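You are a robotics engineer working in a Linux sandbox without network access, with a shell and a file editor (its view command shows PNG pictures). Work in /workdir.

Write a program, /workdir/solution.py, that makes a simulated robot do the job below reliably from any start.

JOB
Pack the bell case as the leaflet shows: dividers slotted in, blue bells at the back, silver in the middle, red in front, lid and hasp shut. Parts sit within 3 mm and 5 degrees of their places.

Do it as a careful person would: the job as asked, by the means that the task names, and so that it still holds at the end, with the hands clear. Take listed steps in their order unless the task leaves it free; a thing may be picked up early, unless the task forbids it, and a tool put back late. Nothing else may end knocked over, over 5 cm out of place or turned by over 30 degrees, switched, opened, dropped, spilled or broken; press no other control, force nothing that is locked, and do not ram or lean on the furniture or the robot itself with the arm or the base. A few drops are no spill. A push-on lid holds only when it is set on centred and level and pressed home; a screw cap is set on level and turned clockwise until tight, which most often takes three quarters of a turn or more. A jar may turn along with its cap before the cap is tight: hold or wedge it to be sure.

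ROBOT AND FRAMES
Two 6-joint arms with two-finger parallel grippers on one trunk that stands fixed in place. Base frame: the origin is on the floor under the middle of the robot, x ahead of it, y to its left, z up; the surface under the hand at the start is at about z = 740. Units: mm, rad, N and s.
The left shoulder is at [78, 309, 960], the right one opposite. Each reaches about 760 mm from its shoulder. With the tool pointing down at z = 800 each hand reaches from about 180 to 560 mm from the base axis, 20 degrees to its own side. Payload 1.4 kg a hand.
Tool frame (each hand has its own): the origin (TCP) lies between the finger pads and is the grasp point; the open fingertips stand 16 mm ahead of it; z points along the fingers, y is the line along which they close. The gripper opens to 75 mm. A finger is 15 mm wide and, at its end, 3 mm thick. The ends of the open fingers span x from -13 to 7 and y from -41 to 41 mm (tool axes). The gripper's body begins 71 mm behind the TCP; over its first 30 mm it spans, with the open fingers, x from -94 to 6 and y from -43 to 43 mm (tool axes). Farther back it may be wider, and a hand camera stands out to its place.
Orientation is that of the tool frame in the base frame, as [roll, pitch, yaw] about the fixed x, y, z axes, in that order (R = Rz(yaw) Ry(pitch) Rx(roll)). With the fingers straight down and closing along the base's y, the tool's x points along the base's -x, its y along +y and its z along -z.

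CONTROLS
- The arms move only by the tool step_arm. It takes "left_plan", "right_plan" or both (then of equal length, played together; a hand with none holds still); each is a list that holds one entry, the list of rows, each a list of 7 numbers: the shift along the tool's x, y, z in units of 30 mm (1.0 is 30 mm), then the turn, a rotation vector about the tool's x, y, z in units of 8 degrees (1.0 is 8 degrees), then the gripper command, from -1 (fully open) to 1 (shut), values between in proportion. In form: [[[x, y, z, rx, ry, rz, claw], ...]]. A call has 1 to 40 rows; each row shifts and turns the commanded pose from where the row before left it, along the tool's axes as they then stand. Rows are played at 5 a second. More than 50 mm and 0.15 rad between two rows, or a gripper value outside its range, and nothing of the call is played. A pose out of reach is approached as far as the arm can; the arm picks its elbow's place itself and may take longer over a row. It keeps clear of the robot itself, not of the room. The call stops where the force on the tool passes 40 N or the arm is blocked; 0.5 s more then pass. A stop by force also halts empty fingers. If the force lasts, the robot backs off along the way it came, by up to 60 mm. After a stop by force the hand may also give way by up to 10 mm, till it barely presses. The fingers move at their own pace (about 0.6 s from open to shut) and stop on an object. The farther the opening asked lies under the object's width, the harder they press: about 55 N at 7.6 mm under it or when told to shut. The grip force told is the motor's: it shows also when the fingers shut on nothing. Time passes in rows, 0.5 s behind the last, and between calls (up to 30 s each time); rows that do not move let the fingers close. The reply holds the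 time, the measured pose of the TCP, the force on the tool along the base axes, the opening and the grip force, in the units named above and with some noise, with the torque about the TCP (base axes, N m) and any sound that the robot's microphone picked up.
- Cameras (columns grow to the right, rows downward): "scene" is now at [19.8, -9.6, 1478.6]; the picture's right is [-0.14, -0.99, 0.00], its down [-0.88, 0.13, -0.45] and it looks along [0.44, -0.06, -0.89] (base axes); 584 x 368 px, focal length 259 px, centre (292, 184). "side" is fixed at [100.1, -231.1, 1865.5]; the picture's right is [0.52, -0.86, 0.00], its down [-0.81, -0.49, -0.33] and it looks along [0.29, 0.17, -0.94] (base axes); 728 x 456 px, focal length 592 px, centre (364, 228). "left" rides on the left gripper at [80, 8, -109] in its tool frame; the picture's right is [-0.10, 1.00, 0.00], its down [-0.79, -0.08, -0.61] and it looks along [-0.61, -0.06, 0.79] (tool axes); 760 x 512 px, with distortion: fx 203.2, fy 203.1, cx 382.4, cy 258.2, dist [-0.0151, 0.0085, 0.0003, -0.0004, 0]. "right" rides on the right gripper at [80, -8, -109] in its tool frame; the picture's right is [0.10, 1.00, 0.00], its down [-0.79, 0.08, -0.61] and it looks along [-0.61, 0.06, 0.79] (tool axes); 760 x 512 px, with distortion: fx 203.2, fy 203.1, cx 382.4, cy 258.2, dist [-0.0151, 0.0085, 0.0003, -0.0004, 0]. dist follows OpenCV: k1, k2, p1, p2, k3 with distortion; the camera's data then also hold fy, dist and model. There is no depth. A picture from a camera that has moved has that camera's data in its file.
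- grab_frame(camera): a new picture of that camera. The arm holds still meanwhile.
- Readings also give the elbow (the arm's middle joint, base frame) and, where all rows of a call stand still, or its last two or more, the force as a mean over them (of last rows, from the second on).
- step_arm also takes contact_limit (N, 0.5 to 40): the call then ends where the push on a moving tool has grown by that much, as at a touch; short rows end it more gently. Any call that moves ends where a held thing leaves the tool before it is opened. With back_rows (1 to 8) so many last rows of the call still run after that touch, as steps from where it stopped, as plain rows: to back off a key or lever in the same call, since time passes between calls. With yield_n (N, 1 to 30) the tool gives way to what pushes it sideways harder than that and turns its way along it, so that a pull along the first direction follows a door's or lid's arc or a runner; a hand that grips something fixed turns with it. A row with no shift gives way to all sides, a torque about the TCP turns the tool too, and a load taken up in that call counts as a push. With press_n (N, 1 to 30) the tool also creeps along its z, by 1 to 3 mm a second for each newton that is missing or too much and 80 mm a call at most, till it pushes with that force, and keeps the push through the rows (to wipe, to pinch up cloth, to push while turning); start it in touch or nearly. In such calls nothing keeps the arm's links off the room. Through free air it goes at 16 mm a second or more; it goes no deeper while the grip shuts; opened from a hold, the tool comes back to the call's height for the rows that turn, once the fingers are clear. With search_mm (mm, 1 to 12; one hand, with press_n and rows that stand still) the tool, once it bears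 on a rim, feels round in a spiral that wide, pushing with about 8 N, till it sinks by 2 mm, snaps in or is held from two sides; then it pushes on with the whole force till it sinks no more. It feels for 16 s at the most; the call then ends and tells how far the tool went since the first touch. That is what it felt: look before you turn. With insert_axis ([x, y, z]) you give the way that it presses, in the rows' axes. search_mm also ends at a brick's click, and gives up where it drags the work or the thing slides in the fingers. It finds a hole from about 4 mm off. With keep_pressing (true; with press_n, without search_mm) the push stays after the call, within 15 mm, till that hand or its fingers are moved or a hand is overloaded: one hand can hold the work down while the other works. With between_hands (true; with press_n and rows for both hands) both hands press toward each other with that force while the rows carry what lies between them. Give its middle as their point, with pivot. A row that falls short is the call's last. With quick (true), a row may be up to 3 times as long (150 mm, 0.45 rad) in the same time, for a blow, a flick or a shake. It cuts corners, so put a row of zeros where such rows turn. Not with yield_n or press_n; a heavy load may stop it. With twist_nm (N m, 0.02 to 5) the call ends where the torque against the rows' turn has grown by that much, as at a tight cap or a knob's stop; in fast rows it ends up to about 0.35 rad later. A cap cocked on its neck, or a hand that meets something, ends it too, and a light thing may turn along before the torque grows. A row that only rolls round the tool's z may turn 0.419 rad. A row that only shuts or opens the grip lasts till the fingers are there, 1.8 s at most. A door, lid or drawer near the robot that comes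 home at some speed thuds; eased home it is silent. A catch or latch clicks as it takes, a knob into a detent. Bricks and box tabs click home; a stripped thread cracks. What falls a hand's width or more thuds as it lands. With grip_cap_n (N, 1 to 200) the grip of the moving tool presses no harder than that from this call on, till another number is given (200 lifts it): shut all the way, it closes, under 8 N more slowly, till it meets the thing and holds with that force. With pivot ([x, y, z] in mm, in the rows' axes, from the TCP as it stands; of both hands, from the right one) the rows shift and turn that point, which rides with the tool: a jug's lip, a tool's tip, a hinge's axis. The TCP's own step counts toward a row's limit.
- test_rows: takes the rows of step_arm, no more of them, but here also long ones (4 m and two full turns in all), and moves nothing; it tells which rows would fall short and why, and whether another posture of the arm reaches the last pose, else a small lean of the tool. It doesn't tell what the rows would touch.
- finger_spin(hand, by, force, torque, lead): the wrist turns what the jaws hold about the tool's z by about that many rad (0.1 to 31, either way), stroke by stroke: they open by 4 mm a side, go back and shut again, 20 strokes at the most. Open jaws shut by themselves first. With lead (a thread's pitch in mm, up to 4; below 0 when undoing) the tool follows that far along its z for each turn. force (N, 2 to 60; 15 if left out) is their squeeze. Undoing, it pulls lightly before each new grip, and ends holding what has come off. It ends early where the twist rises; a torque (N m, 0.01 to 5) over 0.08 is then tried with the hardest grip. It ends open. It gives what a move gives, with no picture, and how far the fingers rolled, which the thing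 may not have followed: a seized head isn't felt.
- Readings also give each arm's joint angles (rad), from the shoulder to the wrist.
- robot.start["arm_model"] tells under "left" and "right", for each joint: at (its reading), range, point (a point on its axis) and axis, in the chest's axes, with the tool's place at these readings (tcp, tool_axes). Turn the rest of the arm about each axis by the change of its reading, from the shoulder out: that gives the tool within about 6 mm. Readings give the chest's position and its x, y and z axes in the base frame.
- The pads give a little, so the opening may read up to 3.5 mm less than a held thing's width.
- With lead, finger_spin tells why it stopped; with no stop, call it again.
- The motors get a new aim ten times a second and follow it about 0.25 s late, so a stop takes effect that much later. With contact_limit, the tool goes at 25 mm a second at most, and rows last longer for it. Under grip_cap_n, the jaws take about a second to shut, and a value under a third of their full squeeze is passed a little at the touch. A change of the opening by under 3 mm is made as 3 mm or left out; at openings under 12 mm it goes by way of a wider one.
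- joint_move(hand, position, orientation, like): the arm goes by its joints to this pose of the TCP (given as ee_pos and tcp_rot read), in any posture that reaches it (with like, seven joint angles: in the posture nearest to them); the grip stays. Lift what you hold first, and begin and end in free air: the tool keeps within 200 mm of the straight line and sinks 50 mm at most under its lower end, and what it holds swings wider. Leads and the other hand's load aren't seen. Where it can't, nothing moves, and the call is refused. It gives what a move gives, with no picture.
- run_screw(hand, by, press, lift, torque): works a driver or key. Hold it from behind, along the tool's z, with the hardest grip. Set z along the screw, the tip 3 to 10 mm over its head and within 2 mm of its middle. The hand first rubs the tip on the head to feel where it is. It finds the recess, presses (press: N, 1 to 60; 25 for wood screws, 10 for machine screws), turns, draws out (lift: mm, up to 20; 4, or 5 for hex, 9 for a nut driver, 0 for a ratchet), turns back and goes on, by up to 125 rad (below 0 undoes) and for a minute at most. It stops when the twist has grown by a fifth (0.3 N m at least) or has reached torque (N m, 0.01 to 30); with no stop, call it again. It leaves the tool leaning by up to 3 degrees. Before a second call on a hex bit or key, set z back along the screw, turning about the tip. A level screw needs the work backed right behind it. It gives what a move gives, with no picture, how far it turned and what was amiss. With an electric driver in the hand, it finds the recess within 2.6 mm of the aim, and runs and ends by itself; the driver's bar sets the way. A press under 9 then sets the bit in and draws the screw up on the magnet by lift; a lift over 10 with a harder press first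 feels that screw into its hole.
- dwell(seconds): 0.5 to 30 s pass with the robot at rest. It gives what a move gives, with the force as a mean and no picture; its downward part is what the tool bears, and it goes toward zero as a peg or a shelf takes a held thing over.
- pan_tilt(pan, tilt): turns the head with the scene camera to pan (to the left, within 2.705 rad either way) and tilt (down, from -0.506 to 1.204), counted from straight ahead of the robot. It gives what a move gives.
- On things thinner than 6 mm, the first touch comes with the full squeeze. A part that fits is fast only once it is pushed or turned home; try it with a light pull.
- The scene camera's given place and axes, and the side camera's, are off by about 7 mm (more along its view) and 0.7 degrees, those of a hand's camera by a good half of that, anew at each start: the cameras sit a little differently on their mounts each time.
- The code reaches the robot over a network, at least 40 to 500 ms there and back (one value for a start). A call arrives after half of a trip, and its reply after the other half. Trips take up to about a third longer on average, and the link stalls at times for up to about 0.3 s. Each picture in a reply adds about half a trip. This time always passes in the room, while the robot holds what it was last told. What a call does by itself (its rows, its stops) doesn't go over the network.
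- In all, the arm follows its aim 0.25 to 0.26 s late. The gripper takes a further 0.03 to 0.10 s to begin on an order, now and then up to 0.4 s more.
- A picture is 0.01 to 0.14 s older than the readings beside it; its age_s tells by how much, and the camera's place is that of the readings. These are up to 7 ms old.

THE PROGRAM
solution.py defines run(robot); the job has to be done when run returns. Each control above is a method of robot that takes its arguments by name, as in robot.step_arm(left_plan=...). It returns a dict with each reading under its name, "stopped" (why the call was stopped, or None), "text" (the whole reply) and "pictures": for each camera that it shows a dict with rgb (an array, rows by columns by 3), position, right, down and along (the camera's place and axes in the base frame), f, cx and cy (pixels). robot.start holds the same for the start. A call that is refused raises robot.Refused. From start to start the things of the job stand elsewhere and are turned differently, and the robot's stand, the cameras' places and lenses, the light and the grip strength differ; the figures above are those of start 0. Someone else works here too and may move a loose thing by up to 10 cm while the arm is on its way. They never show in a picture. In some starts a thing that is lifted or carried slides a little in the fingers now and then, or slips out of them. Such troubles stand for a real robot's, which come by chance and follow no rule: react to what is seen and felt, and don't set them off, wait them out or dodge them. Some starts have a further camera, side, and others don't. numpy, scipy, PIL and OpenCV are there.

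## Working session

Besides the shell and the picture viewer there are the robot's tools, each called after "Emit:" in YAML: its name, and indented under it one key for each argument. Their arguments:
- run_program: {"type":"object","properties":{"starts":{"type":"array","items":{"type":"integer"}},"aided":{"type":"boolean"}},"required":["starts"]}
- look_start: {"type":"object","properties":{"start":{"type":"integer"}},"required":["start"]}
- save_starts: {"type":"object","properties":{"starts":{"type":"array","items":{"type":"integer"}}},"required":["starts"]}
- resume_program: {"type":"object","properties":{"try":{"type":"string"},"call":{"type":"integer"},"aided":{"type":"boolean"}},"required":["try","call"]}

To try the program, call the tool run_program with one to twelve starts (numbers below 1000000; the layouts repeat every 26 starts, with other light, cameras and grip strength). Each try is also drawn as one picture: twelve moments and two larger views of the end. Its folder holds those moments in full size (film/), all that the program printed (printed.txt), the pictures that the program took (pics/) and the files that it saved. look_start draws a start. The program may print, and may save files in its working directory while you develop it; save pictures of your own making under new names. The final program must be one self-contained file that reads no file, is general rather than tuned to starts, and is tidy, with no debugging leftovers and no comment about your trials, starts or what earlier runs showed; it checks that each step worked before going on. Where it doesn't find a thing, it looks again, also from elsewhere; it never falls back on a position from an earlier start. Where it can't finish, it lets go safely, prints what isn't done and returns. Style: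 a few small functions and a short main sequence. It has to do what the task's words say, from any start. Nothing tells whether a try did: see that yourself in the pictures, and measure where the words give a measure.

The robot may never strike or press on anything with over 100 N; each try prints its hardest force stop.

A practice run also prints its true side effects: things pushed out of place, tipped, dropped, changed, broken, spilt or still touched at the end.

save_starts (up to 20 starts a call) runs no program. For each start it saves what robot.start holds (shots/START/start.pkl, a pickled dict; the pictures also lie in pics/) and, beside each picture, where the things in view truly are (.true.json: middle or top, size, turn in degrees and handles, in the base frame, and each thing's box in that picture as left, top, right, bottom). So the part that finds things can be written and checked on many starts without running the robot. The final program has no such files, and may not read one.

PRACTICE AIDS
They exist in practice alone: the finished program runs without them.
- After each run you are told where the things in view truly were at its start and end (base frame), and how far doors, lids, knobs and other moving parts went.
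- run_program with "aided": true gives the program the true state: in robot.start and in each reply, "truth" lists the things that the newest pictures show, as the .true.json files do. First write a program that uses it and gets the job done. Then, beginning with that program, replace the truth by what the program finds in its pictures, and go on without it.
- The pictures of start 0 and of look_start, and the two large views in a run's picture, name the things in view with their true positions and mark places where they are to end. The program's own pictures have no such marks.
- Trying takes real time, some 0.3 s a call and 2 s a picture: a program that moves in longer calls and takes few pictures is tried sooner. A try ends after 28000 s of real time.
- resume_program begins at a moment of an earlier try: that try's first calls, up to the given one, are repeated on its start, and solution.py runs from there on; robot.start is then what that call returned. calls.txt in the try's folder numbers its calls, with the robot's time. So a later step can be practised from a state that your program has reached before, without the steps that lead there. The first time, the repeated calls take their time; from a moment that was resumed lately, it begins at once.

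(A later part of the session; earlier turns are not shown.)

```bash
cd /workdir && ls && wc -l src/*.py && cat src/10_geometry.py src/20_shapes.py
```

```text
__pycache__
ba.py
bell.pkl
build.py
cap.py
core.py
dev.py
ev.py
g_bell.py
g_bell2.py
g_bell3.py
g_case.py
g_case2.py
g_case3.py
g_fric.py
g_hand.py
g_kin.py
g_rack.py
kin0.py
kin1.py
lay.py
mont.py
ov.py
pics
runs
shots
solution.py
src
start0
sv.py
t.py
t1.py
t2.py
t3.py
t4.py
v
x_lid.py
x_servo.py
   85 src/10_geometry.py
  125 src/20_shapes.py
  164 src/30_vision.py
  141 src/40_arm.py
  170 src/50_table.py
  229 src/60_job.py
  914 total
"""Packs the bell case: dividers, bells by colour, lid and hasp.

The head camera finds the case, the divider rack and the bell tray roughly. The hand cameras then
fit edge models to them, which both places them exactly and calibrates the arms. Units are mm and
degrees. A thing's frame stands on the table, with x away from the robot and y to its left.
"""
from itertools import product

import cv2
import numpy as np
from numpy.linalg import inv, norm
from scipy.spatial.transform import Rotation

TABLE = 740.0


class Trouble(Exception):
    """A step did not work out."""


# ---------------------------------------------------------------- geometry

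def frame(shift=(0, 0, 0), turn=(0, 0, 0)):
    pose = np.eye(4)
    pose[:3, :3] = cv2.Rodrigues(np.radians(np.array(turn, float)))[0]
    pose[:3, 3] = shift
    return pose


def twist(six):
    return frame(six[:3], six[3:])


def untwist(pose):
    return np.r_[pose[:3, 3], Rotation.from_matrix(pose[:3, :3]).as_rotvec(degrees=True)]


def flat(x, y, heading=0, z=0):
    return frame((x, y, z), (0, 0, heading))


def up(height):
    return frame((0, 0, height))


def tool(place, heading, tilt):
    """Hand pose with the fingers leaning from straight down toward the heading."""
    return frame(place, (0, 0, heading)) @ frame(turn=(0, 180 - tilt, 0))


def apply(pose, points):
    return np.asarray(points) @ pose[:3, :3].T + pose[:3, 3]


def unit(vectors):
    return vectors / (norm(vectors, axis=-1, keepdims=True) + 1e-9)


def box(low, high, pose=np.eye(4)):
    low, high = np.array(low, float), np.array(high, float)
    return pose @ frame((low + high) / 2), np.abs(high - low) / 2


def placed(pose, boxes):
    return [(pose @ middle, half) for middle, half in boxes]


def hidden(eye, points, boxes):
    """Which points cannot be seen from the eye."""
    blocked = np.zeros(len(points), bool)
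    for middle, half in boxes:
        start = apply(inv(middle), eye)
        way = apply(inv(middle), points) - start + 1e-9
        one, other = (0.15 - half - start) / way, (half - 0.15 - start) / way
        enter, leave = np.minimum(one, other).max(1), np.maximum(one, other).min(1)
        blocked |= (enter < leave) & (enter < 1) & (leave > 0)
    return blocked


def clearance(points, boxes):
    """Least distance from the points to the boxes, below zero inside one."""
    return min([(np.abs(apply(inv(middle), points)) - half).max(-1).min() for middle, half in boxes],
               default=np.inf)


# ---------------------------------------------------------------- shapes
# An edge sample holds its point, its tangent, a side and the change of colour toward that side.

ANY, LIGHTER, GREENER, REDDER = (0, 0, 0), (1, 1, 1), (-1, 3, -1), (2, -1, 0)
CASE_FLOOR, CASE_RIM, TRAY_FLOOR = 8.5, 56.0, 6.0
LONG, SHORT, DIVIDER_HEIGHT = 85.5, 76.5, 42.2
BELL_Z = [0, 2.5, 5, 8, 11, 15, 20, 25, 29, 33, 35.5, 37.3, 38.3, 44, 47, 51, 55, 70, 75.5, 79, 83.6, 84.6]
BELL_R = [20.5, 20.5, 18.8, 17.6, 16.55, 15.4, 14.5, 14.1, 13.5, 11.7, 9.2, 6.4, 5, 4.2, 4.3, 5.3, 6.05, 6.2, 5.3, 6.2, 3.8, 0]
BELL_BOXES = [box((-14, -14, 0), (14, 14, 33)), box((-6, -6, 33), (6, 6, 84))]


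def line(start, end, side, change, step=6):
    start, end = np.array(start, float), np.array(end, float)
    count = max(1, int(norm(end - start) / step))
    return np.array([[start + (end - start) * (i + 0.5) / count, unit(end - start), side, change]
                     for i in range(count)])


def ring(half_x, half_y, z, change, step=6):
    """A level rectangle, with the change of colour toward its outside."""
    return np.concatenate([edge for s in (1, -1) for edge in (
        line((-half_x, s * half_y, z), (half_x, s * half_y, z), (0, s, 0), change, step),
        line((s * half_x, -half_y, z), (s * half_x, half_y, z), (s, 0, 0), change, step))])


def walls(half_x, half_y, height, thick):
    return [wall for s in (1, -1) for wall in (
        box((-half_x, s * half_y, 0), (half_x, s * (half_y - thick), height)),
        box((s * half_x, -half_y, 0), (s * (half_x - thick), half_y, height)))]


def moved(pose, edges):
    out = edges.copy()
    out[:, :3] = edges[:, :3] @ pose[:3, :3].T
    out[:, 0] += pose[:3, 3]
    return out


def lid_pose(angle):
    """The lid's frame in the case's; shut, it lies on the middle of the rim."""
    return frame((88, 0, CASE_RIM), (0, angle, 0)) @ frame((-88, 0, 0))


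def case_shape():
    edges = [ring(85.5, 94.5, CASE_RIM, ANY), ring(78, 87, CASE_RIM, GREENER), ring(78, 87, 7.8, (-1, -1, -1), 9),
             ring(85.4, 94.4, 0, LIGHTER), moved(lid_pose(100), ring(85.5, 94.5, 0, LIGHTER))]
    edges += [line((-85.5, s * 94.5, 0), (-85.5, s * 94.5, CASE_RIM), (-1, s, 0), LIGHTER) for s in (1, -1)]
    boxes = walls(85.4, 94.4, CASE_RIM, 7.4)
    for quarter, (slot, wall) in enumerate([(26.25, 87), (29.25, 78)] * 2):
        turn = flat(0, 0, 90 * quarter)
        for x, s in product((slot, -slot), (1, -1)):
            boxes.append(box((x + s * 1.8, wall - 5.4, 0), (x + s * 5.8, wall, 54), turn))
            edges += [moved(turn, line((x + s * off, wall - 5.4, 10), (x + s * off, wall - 5.4, 46), (s * side, 0, 0),
                                       GREENER, 9)) for off, side in ((1.8, 1), (5.8, -1))]
    return np.concatenate(edges), boxes


def rack_shape():
    edges = [ring(90, 99.8, 13.3, ANY), ring(90, 99.8, 0, LIGHTER), ring(85.4, 95.2, 13.3, REDDER)]
    return np.concatenate(edges), walls(90, 99.8, 13.3, 4.6)


def tray_shape():
    edges = [ring(119.8, 119.8, 13.6, (-1, 0, 1)), ring(119.8, 119.8, 0, LIGHTER), ring(115.3, 115.3, 13.6, (1, 0, -1)),
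             ring(115.3, 115.3, TRAY_FLOOR, (-1, -1, -1))]
    return np.concatenate(edges), walls(119.8, 119.8, 13.6, 4.5)


def divider_shape(half):
    """A divider lies along x, with the origin in the middle of its lower edge."""
    top = DIVIDER_HEIGHT
    edges = [line((3 - half, s * 1.25, top), (half - 3, s * 1.25, top), (0, -s, 0), REDDER) for s in (1, -1)]
    for e, s in product((1, -1), (1, -1)):
        edges.append(line((e * half, s * 1.25, 3), (e * half, s * 1.25, top - 3), (-e, -s, 0), REDDER))
    return np.concatenate(edges), [box((-half, -1.25, 0), (half, 1.25, top))]


def bell_outline(eye):
    """The silhouette and the bright rings of an upright bell at the origin."""
    def surface(z, angle):
        z, angle = np.broadcast_arrays(z, angle + np.arctan2(eye[1], eye[0]))
        outward = np.c_[np.cos(angle), np.sin(angle), 0 * angle]
        return outward * np.interp(z, BELL_Z, BELL_R)[:, None] + np.outer(z, (0, 0, 1)), outward

    z = np.r_[1:33:2.0, 33:38, 39:78:2.5, 78:84.7:0.5]
    slope = np.gradient(np.interp(z, BELL_Z, BELL_R), z)
    cosine = (np.interp(z, BELL_Z, BELL_R) + slope * (eye[2] - z)) / np.hypot(*eye[:2])
    z, slope, cosine = (value[np.abs(cosine) < 1] for value in (z, slope, cosine))
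    edges = []
    for sign in (1, -1):
        points, outward = surface(z, sign * np.arccos(cosine))
        sides = outward - np.outer(slope, (0, 0, 1))
        edges.append(np.stack([points, unit(np.cross(sides, eye - points)), sides, 0 * points], 1))
    arcs = [(0, 0, np.linspace(-3, 3, 36))] + [(z + side, -side, np.linspace(-1.1, 1.1, 8))
                                               for z in (13, 27.8) for side in (1, -1)]
    for z, side, angles in arcs:
        points, outward = surface(z, angles)
        edges.append(np.stack([points, np.cross(outward, (0, 0, 1)), 0 * points + (0, 0, side) if side else outward,
                               0 * points + (abs(side), abs(side), 0)], 1))
    edges = np.concatenate(edges)
    rays = edges[:, :1] + unit(eye - edges[:, :1]) * np.arange(0, 90, 1.5)[:, None]
    return edges[(norm(rays[..., :2], axis=-1) > np.interp(rays[..., 2], BELL_Z, BELL_R, 0, 0) - 0.15).all(1)]


def finger_edges(gap, side):
    """Edges of the open gripper in its tool frame; the two hands are mirror images."""
    chains = [(-1, (-1, 1, 1), (-15.8, 0, 3.9), (-53.9, -2.55, -38.1)),
              (1, (-1, -1, 1), (-15.2, 0, 3.9), (-44.6, 1.93, -28.1)),
              (-1, (0, -1, 0), (5.4, -3.75, 8.9), (5.55, -7.4, -12.1), (5.8, -22.9, -50.1)),
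              (1, (0, 1, 0), (5.4, 3.75, 8.9), (5.55, 7.4, -12.1), (5.55, 21.6, -46.1)),
              (1, (0, 1, 0), (3.7, 24.6, -54.1), (3.45, 24.8, -65.1)),
              (-1, (0, -1, 0), (6.1, -24.2, -62.6), (-26.9, -24, -62.8)),
              (1, (0, 0, 1), (6.1, -12, -64.2), (6.1, -30, -64.2)),
              (0, (0, 0, 1), (-0.9, -25, -70.8), (-0.9, -3, -70.8))]
    edges = np.concatenate([moved(frame((0, finger * gap / 2, 0)), line(start, end, outside, LIGHTER, 2))
                            for finger, outside, *points in chains for start, end in zip(points, points[1:])])
    return moved(np.diag([1.0, side, 1, 1]), edges)


def hand_boxes(gap):
    """What the gripper hides from its own camera."""
    return [box((-150, -gap / 2 - wide, -200), (9, gap / 2 + wide, front))
            for wide, front in ((7, 19), (16, -12), (28, -32))]
```

```bash
cd /workdir && cat src/30_vision.py src/40_arm.py
```

```text
# ---------------------------------------------------------------- vision

GAMMA = 2.2


def sample(image, pixels):
    """An image's values at a two-dimensional array of pixels."""
    return cv2.remap(image, np.float32(pixels), None, cv2.INTER_LINEAR, borderMode=cv2.BORDER_REPLICATE)


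class View:
    """A picture with its camera's pose and lens."""

    def __init__(self, picture):
        self.light = cv2.GaussianBlur(np.asarray(picture['rgb'], np.float32) ** GAMMA, (0, 0), 0.6)
        self.image = self.light ** (1 / GAMMA)
        self.focal = np.array([picture['f'], picture.get('fy', picture['f'])])
        self.centre = np.array([picture['cx'], picture['cy']]) - 0.5
        self.dist = picture.get('dist', np.zeros(5))
        self.pose = frame(picture['position'])
        self.pose[:3, :3] = Rotation.from_matrix(np.c_[picture['right'], picture['down'], picture['along']]).as_matrix()

    def pixels(self, points):
        local = apply(inv(self.pose), points)
        x, y = (local[..., i] / np.maximum(local[..., 2], 1) for i in (0, 1))
        k1, k2, p1, p2, _ = self.dist
        r = np.minimum(x * x + y * y, 6)
        bulge = 1 + k1 * r + k2 * r * r
        return np.stack([x * bulge + 2 * p1 * x * y + p2 * (r + 2 * x * x),
                         y * bulge + 2 * p2 * x * y + p1 * (r + 2 * y * y)], -1) * self.focal + self.centre

    def colours(self, pixels):
        return sample(self.image, pixels)

    def shows(self, points, blocks=()):
        pixels = self.pixels(points)
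        inside = ((pixels > 3) & (pixels < np.array(self.image.shape[1::-1]) - 4)).all(1)
        return inside & ~hidden(self.pose[:3, 3], points, blocks)

    def across(self, edges):
        """Pixels of edge samples, and their normals toward the named side."""
        pixels = self.pixels(edges[:, 0])
        normals = unit(self.pixels(edges[:, 0] + 0.5 * edges[:, 1]) - pixels)[:, ::-1] * (1, -1)
        toward = ((self.pixels(edges[:, 0] + 0.5 * edges[:, 2]) - pixels) * normals).sum(1)
        return pixels, normals * np.where(toward < 0, -1, 1)[:, None]

    def steps(self, pixels, normals, changes, radius):
        """Offsets and strengths of the clearest colour steps along each normal."""
        offsets = np.arange(-radius - 1, radius + 1.01, 0.5)
        rays = pixels[:, None] + offsets[:, None] * normals[:, None]
        light = sum(sample(self.light, rays + k * normals[:, None, ::-1] * (1, -1)) for k in (-1.5, 0, 1.5)) / 3
        profile = light ** (1 / GAMMA)
        rise = (profile[:, 2:] - profile[:, :-2])[:, 1:-1]
        size = norm(light[:, 2:] - light[:, :-2], axis=2)
        before, here, after = size[:, :-2], size[:, 1:-1], size[:, 2:]
        where = offsets[2:-2] + 0.25 * np.clip((before - after) / np.minimum(before - 2 * here + after, -1e-6), -1, 1)
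        peak = (here >= before) & (here > after) & ((rise * changes[:, None]).sum(2) >= 0)
        contrast = (norm(rise, axis=2) / (profile[:, 2:-2].mean(2) + 40)) ** 2
        strength = peak * contrast / (contrast + 0.12 ** 2)
        best = np.argsort(-strength, 1)[:, :3 + int(radius) // 5]
        return np.take_along_axis(where, best, 1), np.take_along_axis(strength, best, 1)


def fit(view, shape, pose_at, size, blocks, starts=150):
    """Lays a shape's edges onto the picture; returns the best x and how well it matches (0 to 1).

    pose_at(x) is the shape's pose for `size` unknowns x, each expected to be about 0 +- 1.
    shape(eye) gives its edges and boxes; blocks are other boxes that hide it.
    """
    x, chance = np.zeros(size), np.random.default_rng(0)
    for scatter, count, widths in ((1, starts, (4, 3, 3, 2, 2, 1.5, 1.5, 1, 1, 0.7)),
                                   (0.2, starts // 5 + 1, (2, 2, 1.5, 1, 1, 0.7)), (0, 1, (1, 0.7, 0.7, 0.7))):
        pose = pose_at(x)
        local, own = shape(apply(inv(pose), view.pose[:3, 3]))
        local = local[view.shows(apply(pose, local[:, 0]), placed(pose, own) + list(blocks))]
        if len(local) < 8:
            return x, 0.0
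        pixels, normals = view.across(moved(pose, local))
        slopes = np.stack([((view.pixels(apply(pose_at(x + 0.01 * e), local[:, 0])) - pixels) * normals).sum(1) / 0.01
                           for e in np.eye(size)], 1)
        radius = min(55, 4 + 3 * scatter * np.percentile(norm(slopes, axis=1), 75))
        where, strength = view.steps(pixels, normals, local[:, 3], radius)
        where = where + (slopes @ x)[:, None]
        squares = (slopes[:, :, None] * slopes[:, None]).reshape(len(slopes), -1)
        tries = x + scatter * chance.normal(size=(count, size)) * (np.arange(count) > 0)[:, None]
        for width in widths:
            weights = strength * np.exp(-0.5 * ((where - (tries @ slopes.T)[..., None]) / width) ** 2)
            aims, weights = where[np.arange(len(where)), weights.argmax(2)], weights.max(2)
            tries = np.linalg.solve((weights @ squares).reshape(count, size, size) + np.eye(size),
                                    ((weights * aims) @ slopes)[..., None])[..., 0]
        best = (weights.sum(1) - 0.5 * (tries ** 2).sum(1)).argmax()
        x = tries[best]
    return x, weights[best].mean()


def grid(x, y, reach_x, reach_y, step, z=TABLE):
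    return np.array(list(product(x + np.arange(-reach_x, reach_x + 1, step),
                                 y + np.arange(-reach_y, reach_y + 1, step), [z])), float)


def table_cues(view):
    """Maps, from 0 to 1, of the colours that mark each thing, judged against the table's own colour."""
    wood = np.median(view.colours(view.pixels(grid(500, 130, 200, 430, 10)[None]))[0], 0)
    red, green, blue = np.log((view.image + 8) / (wood + 8)).transpose(2, 0, 1)
    felt = (green - red > 0.2) & (blue - green < 0.12) & (green < -0.2)
    lining = (red - green > 0.25) & (blue - green > 0.1)
    rim = cv2.morphologyEx(red - blue, cv2.MORPH_TOPHAT, np.ones((5, 5))) * (cv2.blur(green, (7, 7)) > -0.6)
    return {'rack': cv2.morphologyEx(np.float32(felt), cv2.MORPH_CLOSE, np.ones((11, 11))),
            'case': np.float32(0.6 * ((red - green > 0.1) & (green < -0.3)) + 0.4 * lining),
            'tray': cv2.dilate(np.clip(rim / 0.12, 0, 1), np.ones((2, 2)))}


def search_table(view, cue, marks, surround):
    """The (x, y, heading) at which most marks fall on the cue and least of their surround, and that share."""
    cue = cv2.GaussianBlur(cue, (0, 0), 1)

    def match(places, heading):
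        on, around = (cv2.remap(cue, np.float32(view.pixels(places[:, None] + apply(flat(0, 0, heading), points))),
                                None, cv2.INTER_LINEAR).mean(1) for points in (marks, surround))
        score = on - 0.7 * around
        return score.max(), *places[score.argmax(), :2], heading

    score, x, y, heading = max(match(grid(420, 70, 220, 530, 10), turn) for turn in range(-56, 57, 8))
    score, x, y, heading = max(match(grid(x, y, 14, 14, 2), heading + turn) for turn in range(-8, 9))
    return np.array([x, y, heading]), score


def search_bells(view, stand, reach, blocks):
    """Likely places of upright bells, best first; stand(x, y) is the pose of a bell that stands there."""
    light = view.image.mean(2, keepdims=True) + 40
    dx, dy = (cv2.Sobel(view.image, cv2.CV_32F, *order) / 4 / light for order in ((1, 0), (0, 1)))
    xx, xy, yy = (dx * dx).sum(2), (dx * dy).sum(2), (dy * dy).sum(2)
    grain = np.dstack([xx - yy, 2 * xy]) / (xx + yy + 0.1 ** 2)[..., None]
    shifts, found = grid(0, 0, 9, 9, 1.5, 0), []
    for x, y, _ in grid(0, 0, reach, reach, 20):
        pose = stand(x, y)
        if not view.shows(apply(pose, [(0, 0, 10), (0, 0, 75)]), blocks).all():
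            continue
        edges = moved(pose, bell_outline(apply(inv(pose), view.pose[:3, 3])))
        u, v = view.across(edges)[1].T
        pixels = view.pixels(edges[:, 0] + shifts[:, None] @ pose[:3, :3].T)
        scores = (cv2.remap(grain, np.float32(pixels), None, cv2.INTER_LINEAR) * np.c_[u * u - v * v, 2 * u * v]).sum(2)
        found.append((scores.mean(1).max(), *shifts[scores.mean(1).argmax(), :2] + (x, y)))
    best = []
    for score, *place in sorted(found, reverse=True):
        if all(np.hypot(place[0] - x, place[1] - y) > 36 for _, x, y in best):
            best.append((score, *place))
    return best


def bell_colour(view, pose, felt):
    """The colour of the skirt on the side that faces the camera, judged against points on the felt."""
    def blueness(points):
        red, _, blue = np.log(view.colours(view.pixels(np.array([points])))[0] + 8).T
        return blue - red

    eye = apply(inv(pose), view.pose[:3, 3])
    angles = np.arctan2(eye[1], eye[0]) + np.linspace(-1, 1, 9)
    skirt = apply(pose, [(r * np.cos(a), r * np.sin(a), z) for z, r in zip(BELL_Z[2:7], BELL_R[2:7]) for a in angles])
    low, high = np.percentile(blueness(skirt), (25, 75)) - np.median(blueness(felt))
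    note('colour', low, high)
    return 'blue' if high > 0.35 else 'red' if low < -0.3 else 'silver'


# ---------------------------------------------------------------- arms

JOINT_LOW = np.array([-148.0, -88, 38, -88, 2, -118])
JOINT_HIGH = np.array([173.0, 118, 175, 88, 178, 118])
FULL_GAP = 75.0
BODY = [box((-200, -600, 0), (185, 600, 790)), box((-200, -600, 0), (140, 600, 850)), box((-40, -40, 0), (40, 40, 1500)),
        box((18, 258, 0), (102, 342, 995)), box((18, -342, 0), (102, -258, 995))]


def forward(side, joints):
    """Tool pose for six joint angles; side is 1 for the left arm and -1 for the right."""
    a, b, c, d, e, f = joints
    return (flat(60, 300 * side, -side * a, 960) @ frame((20, 0, 0), (0, b, 0)) @ frame((0, 0, 264), (0, c - 90, 0))
            @ frame((245, 0, 60), (0, d - 90, 0)) @ frame((0, 0, -74), (side * (e - 90), 0, 0))
            @ flat(0, 0, side * f) @ tool((-44, 0, -166.3), 0, 0))


def inverse(side, pose):
    """Joint angles for a tool pose; out of reach, the elbow comes out straight."""
    wrist = apply(pose, (-44, 0, -166.3)) - (60, 300 * side, 960)
    swing = np.degrees(np.arctan2(wrist[1], wrist[0]))
    hand = (flat(0, 0, -swing) @ pose @ tool((0, 0, 0), 0, 0))[:3, :3]
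    pitch, roll, spin = Rotation.from_matrix(hand).as_euler('YXZ')
    out, high = np.hypot(*wrist[:2]) - 20 + 74 * np.sin(pitch), wrist[2] + 74 * np.cos(pitch)
    upper, fore = 264, np.hypot(245, 60)
    bend = np.arccos(np.clip((out ** 2 + high ** 2 - upper ** 2 - fore ** 2) / (2 * upper * fore), -1, 1))
    shoulder = np.arctan2(out, high) - np.arctan2(fore * np.sin(bend), upper + fore * np.cos(bend))
    elbow = bend + np.arctan2(60, 245)
    return np.r_[-side * swing, np.degrees([shoulder, elbow, pitch - shoulder - elbow + np.pi,
                                            np.pi / 2 + side * roll, side * spin])]


def blend(start, end, shares):
    """Tool poses on the straight way between two, with heading and tilt changing evenly."""
    ends = [np.r_[pose[:3, 3], Rotation.from_matrix((pose @ tool((0, 0, 0), 0, 0))[:3, :3]).as_euler('ZYX', True)]
            for pose in (start, end)]
    steps = [ends[0] + (ends[1] - ends[0]) * share for share in shares]
    return [tool(step[:3], step[3], -step[4]) @ frame(turn=(-step[5], 0, 0)) for step in steps]


def hand_points(gap):
    """Points on the fingers, the gripper's body, its camera and the wrist."""
    fingers = [(x, s * (gap / 2 + y), z) for s in (1, -1) for x, y, z in
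               ((6, 3, 16), (-5, 3, 16), (6, 8, -12), (-32, 5, -12), (6, 24, -52), (-64, 10, -50))]
    body = list(product((6, -44, -94), (-43, 0, 43), (-71, -101)))
    camera = [(x, y, z) for x, z in ((63, -122), (97, -96), (111, -114), (77, -140)) for y in (-32, 0, 32)]
    return np.array(fingers + body + camera + list(product((-9, -79), (-35, 35), (-166, -200))))


class Arm:
    """Moves one hand in true coordinates, making up for joint offsets, sag and friction."""

    def __init__(self, robot, name, side):
        self.robot, self.name, self.side = robot, name, side
        self.offsets, self.fix = np.zeros(6), np.eye(4)
        self.sag, self.drag = np.zeros(6), np.array([0.17, 0.35, 0.22, 0.25, 0.25, 0.25])
        self.opening, self.load = FULL_GAP, None
        self.read(robot.start)
        self.aim = self.joints
        self.told_mount = inv(forward(side, self.joints)) @ View(robot.start['pictures'][name]).pose
        self.mount = self.told_mount

    def read(self, reply):
        pose = frame(reply[self.name + '_ee_pos'])
        pose[:3, :3] = Rotation.from_euler('xyz', reply[self.name + '_tcp_rot']).as_matrix()
        self.joints, self.gap = inverse(self.side, pose), reply[self.name + '_finger_gap']

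    @property
    def pose(self):
        return self.fix @ forward(self.side, self.joints + self.offsets)

    def solve(self, pose):
        return inverse(self.side, inv(self.fix) @ pose) - self.offsets

    def slack(self, pose):
        """Degrees left to the nearest joint limit."""
        joints = self.solve(pose)
        return min((joints - JOINT_LOW).min(), (JOINT_HIGH - joints).min())

    def view(self):
        view = View(self.robot.grab_frame(camera=self.name)['pictures'][self.name])
        self.joints = inverse(self.side, view.pose @ inv(self.told_mount))
        view.pose = self.pose @ self.mount
        return view

    def play(self, steps, **options):
        """Sends shifts and turns of the commanded pose; returns why the arm stopped early, if it did."""
        rows = [[*map(float, step / (30, 30, 30, 8, 8, 8)), 1 - 2 * self.opening / FULL_GAP] for step in steps]
        for first in range(0, len(rows), 40):
            reply = self.robot.step_arm(**{self.name + '_plan': [rows[first:first + 40]]}, **options)
            self.read(reply)
            if reply['stopped'] or 'out of reach' in reply['text']:
                self.aim = self.joints + self.sag
                return reply['stopped'] or f'the {self.name} arm fell short'
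        return None

    def grip(self, opening):
        self.opening = opening
        self.play([np.zeros(6)] * 3)

    def follow(self, poses, touching=False, **options):
        """Plays a path. Each joint is led by its friction; what is missed in free air is learnt."""
        steps, last, way = [], self.joints, np.zeros(6)
        if min(self.slack(pose) for pose in poses) < -15:
            raise Trouble(f'out of reach for the {self.name} arm')
        for joints in map(self.solve, poses):
            way = np.clip(way + (joints - last) / 0.2, -1, 1)
            aim = joints + self.sag + way * self.drag
            steps.append(untwist(inv(forward(self.side, self.aim)) @ forward(self.side, aim)))
            self.aim, last = aim, joints
        stopped = self.play(steps + [np.zeros(6)] * 2, **options)
        if not stopped and not touching:
            missed = np.clip(last - self.joints, -0.6, 0.6)
            self.sag = np.clip(self.sag + 0.5 * missed, -2.5, 2.5)
            self.drag = np.clip(self.drag + 0.05 * missed * way, 0.03, 0.8)
        return stopped

    def move(self, goal, step=25, **options):
        way = untwist(inv(self.pose) @ goal)
        count = int(np.ceil(max(norm(way[:3]) / step, norm(way[3:]) / 4.5, 1)))
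        shares = 0.5 - 0.5 * np.cos(np.pi * np.arange(1, count + 1) / count)
        return self.follow(blend(self.pose, goal, shares), **options)

    def go(self, goal, step=25):
        stopped = self.move(goal, step)
        if stopped:
            raise Trouble(stopped)

    def settle(self, goal, point=(0, 0, 0), within=0.8):
        """Nudges the command until a point that rides with the tool is where the goal pose has it."""
        for _ in range(9):
            error = apply(goal, point) - apply(self.pose, point)
            if norm(error * (1, 1, 0.5)) < within:
                return
            aim, count = forward(self.side, self.aim), int(norm(error) / 5) + 2
            self.aim = inverse(self.side, frame(0.75 * error) @ aim)
            stopped = self.play([np.r_[0.75 * error @ aim[:3, :3] / count, 0, 0, 0]] * count + [np.zeros(6)])
            if stopped:
                raise Trouble(stopped)
```

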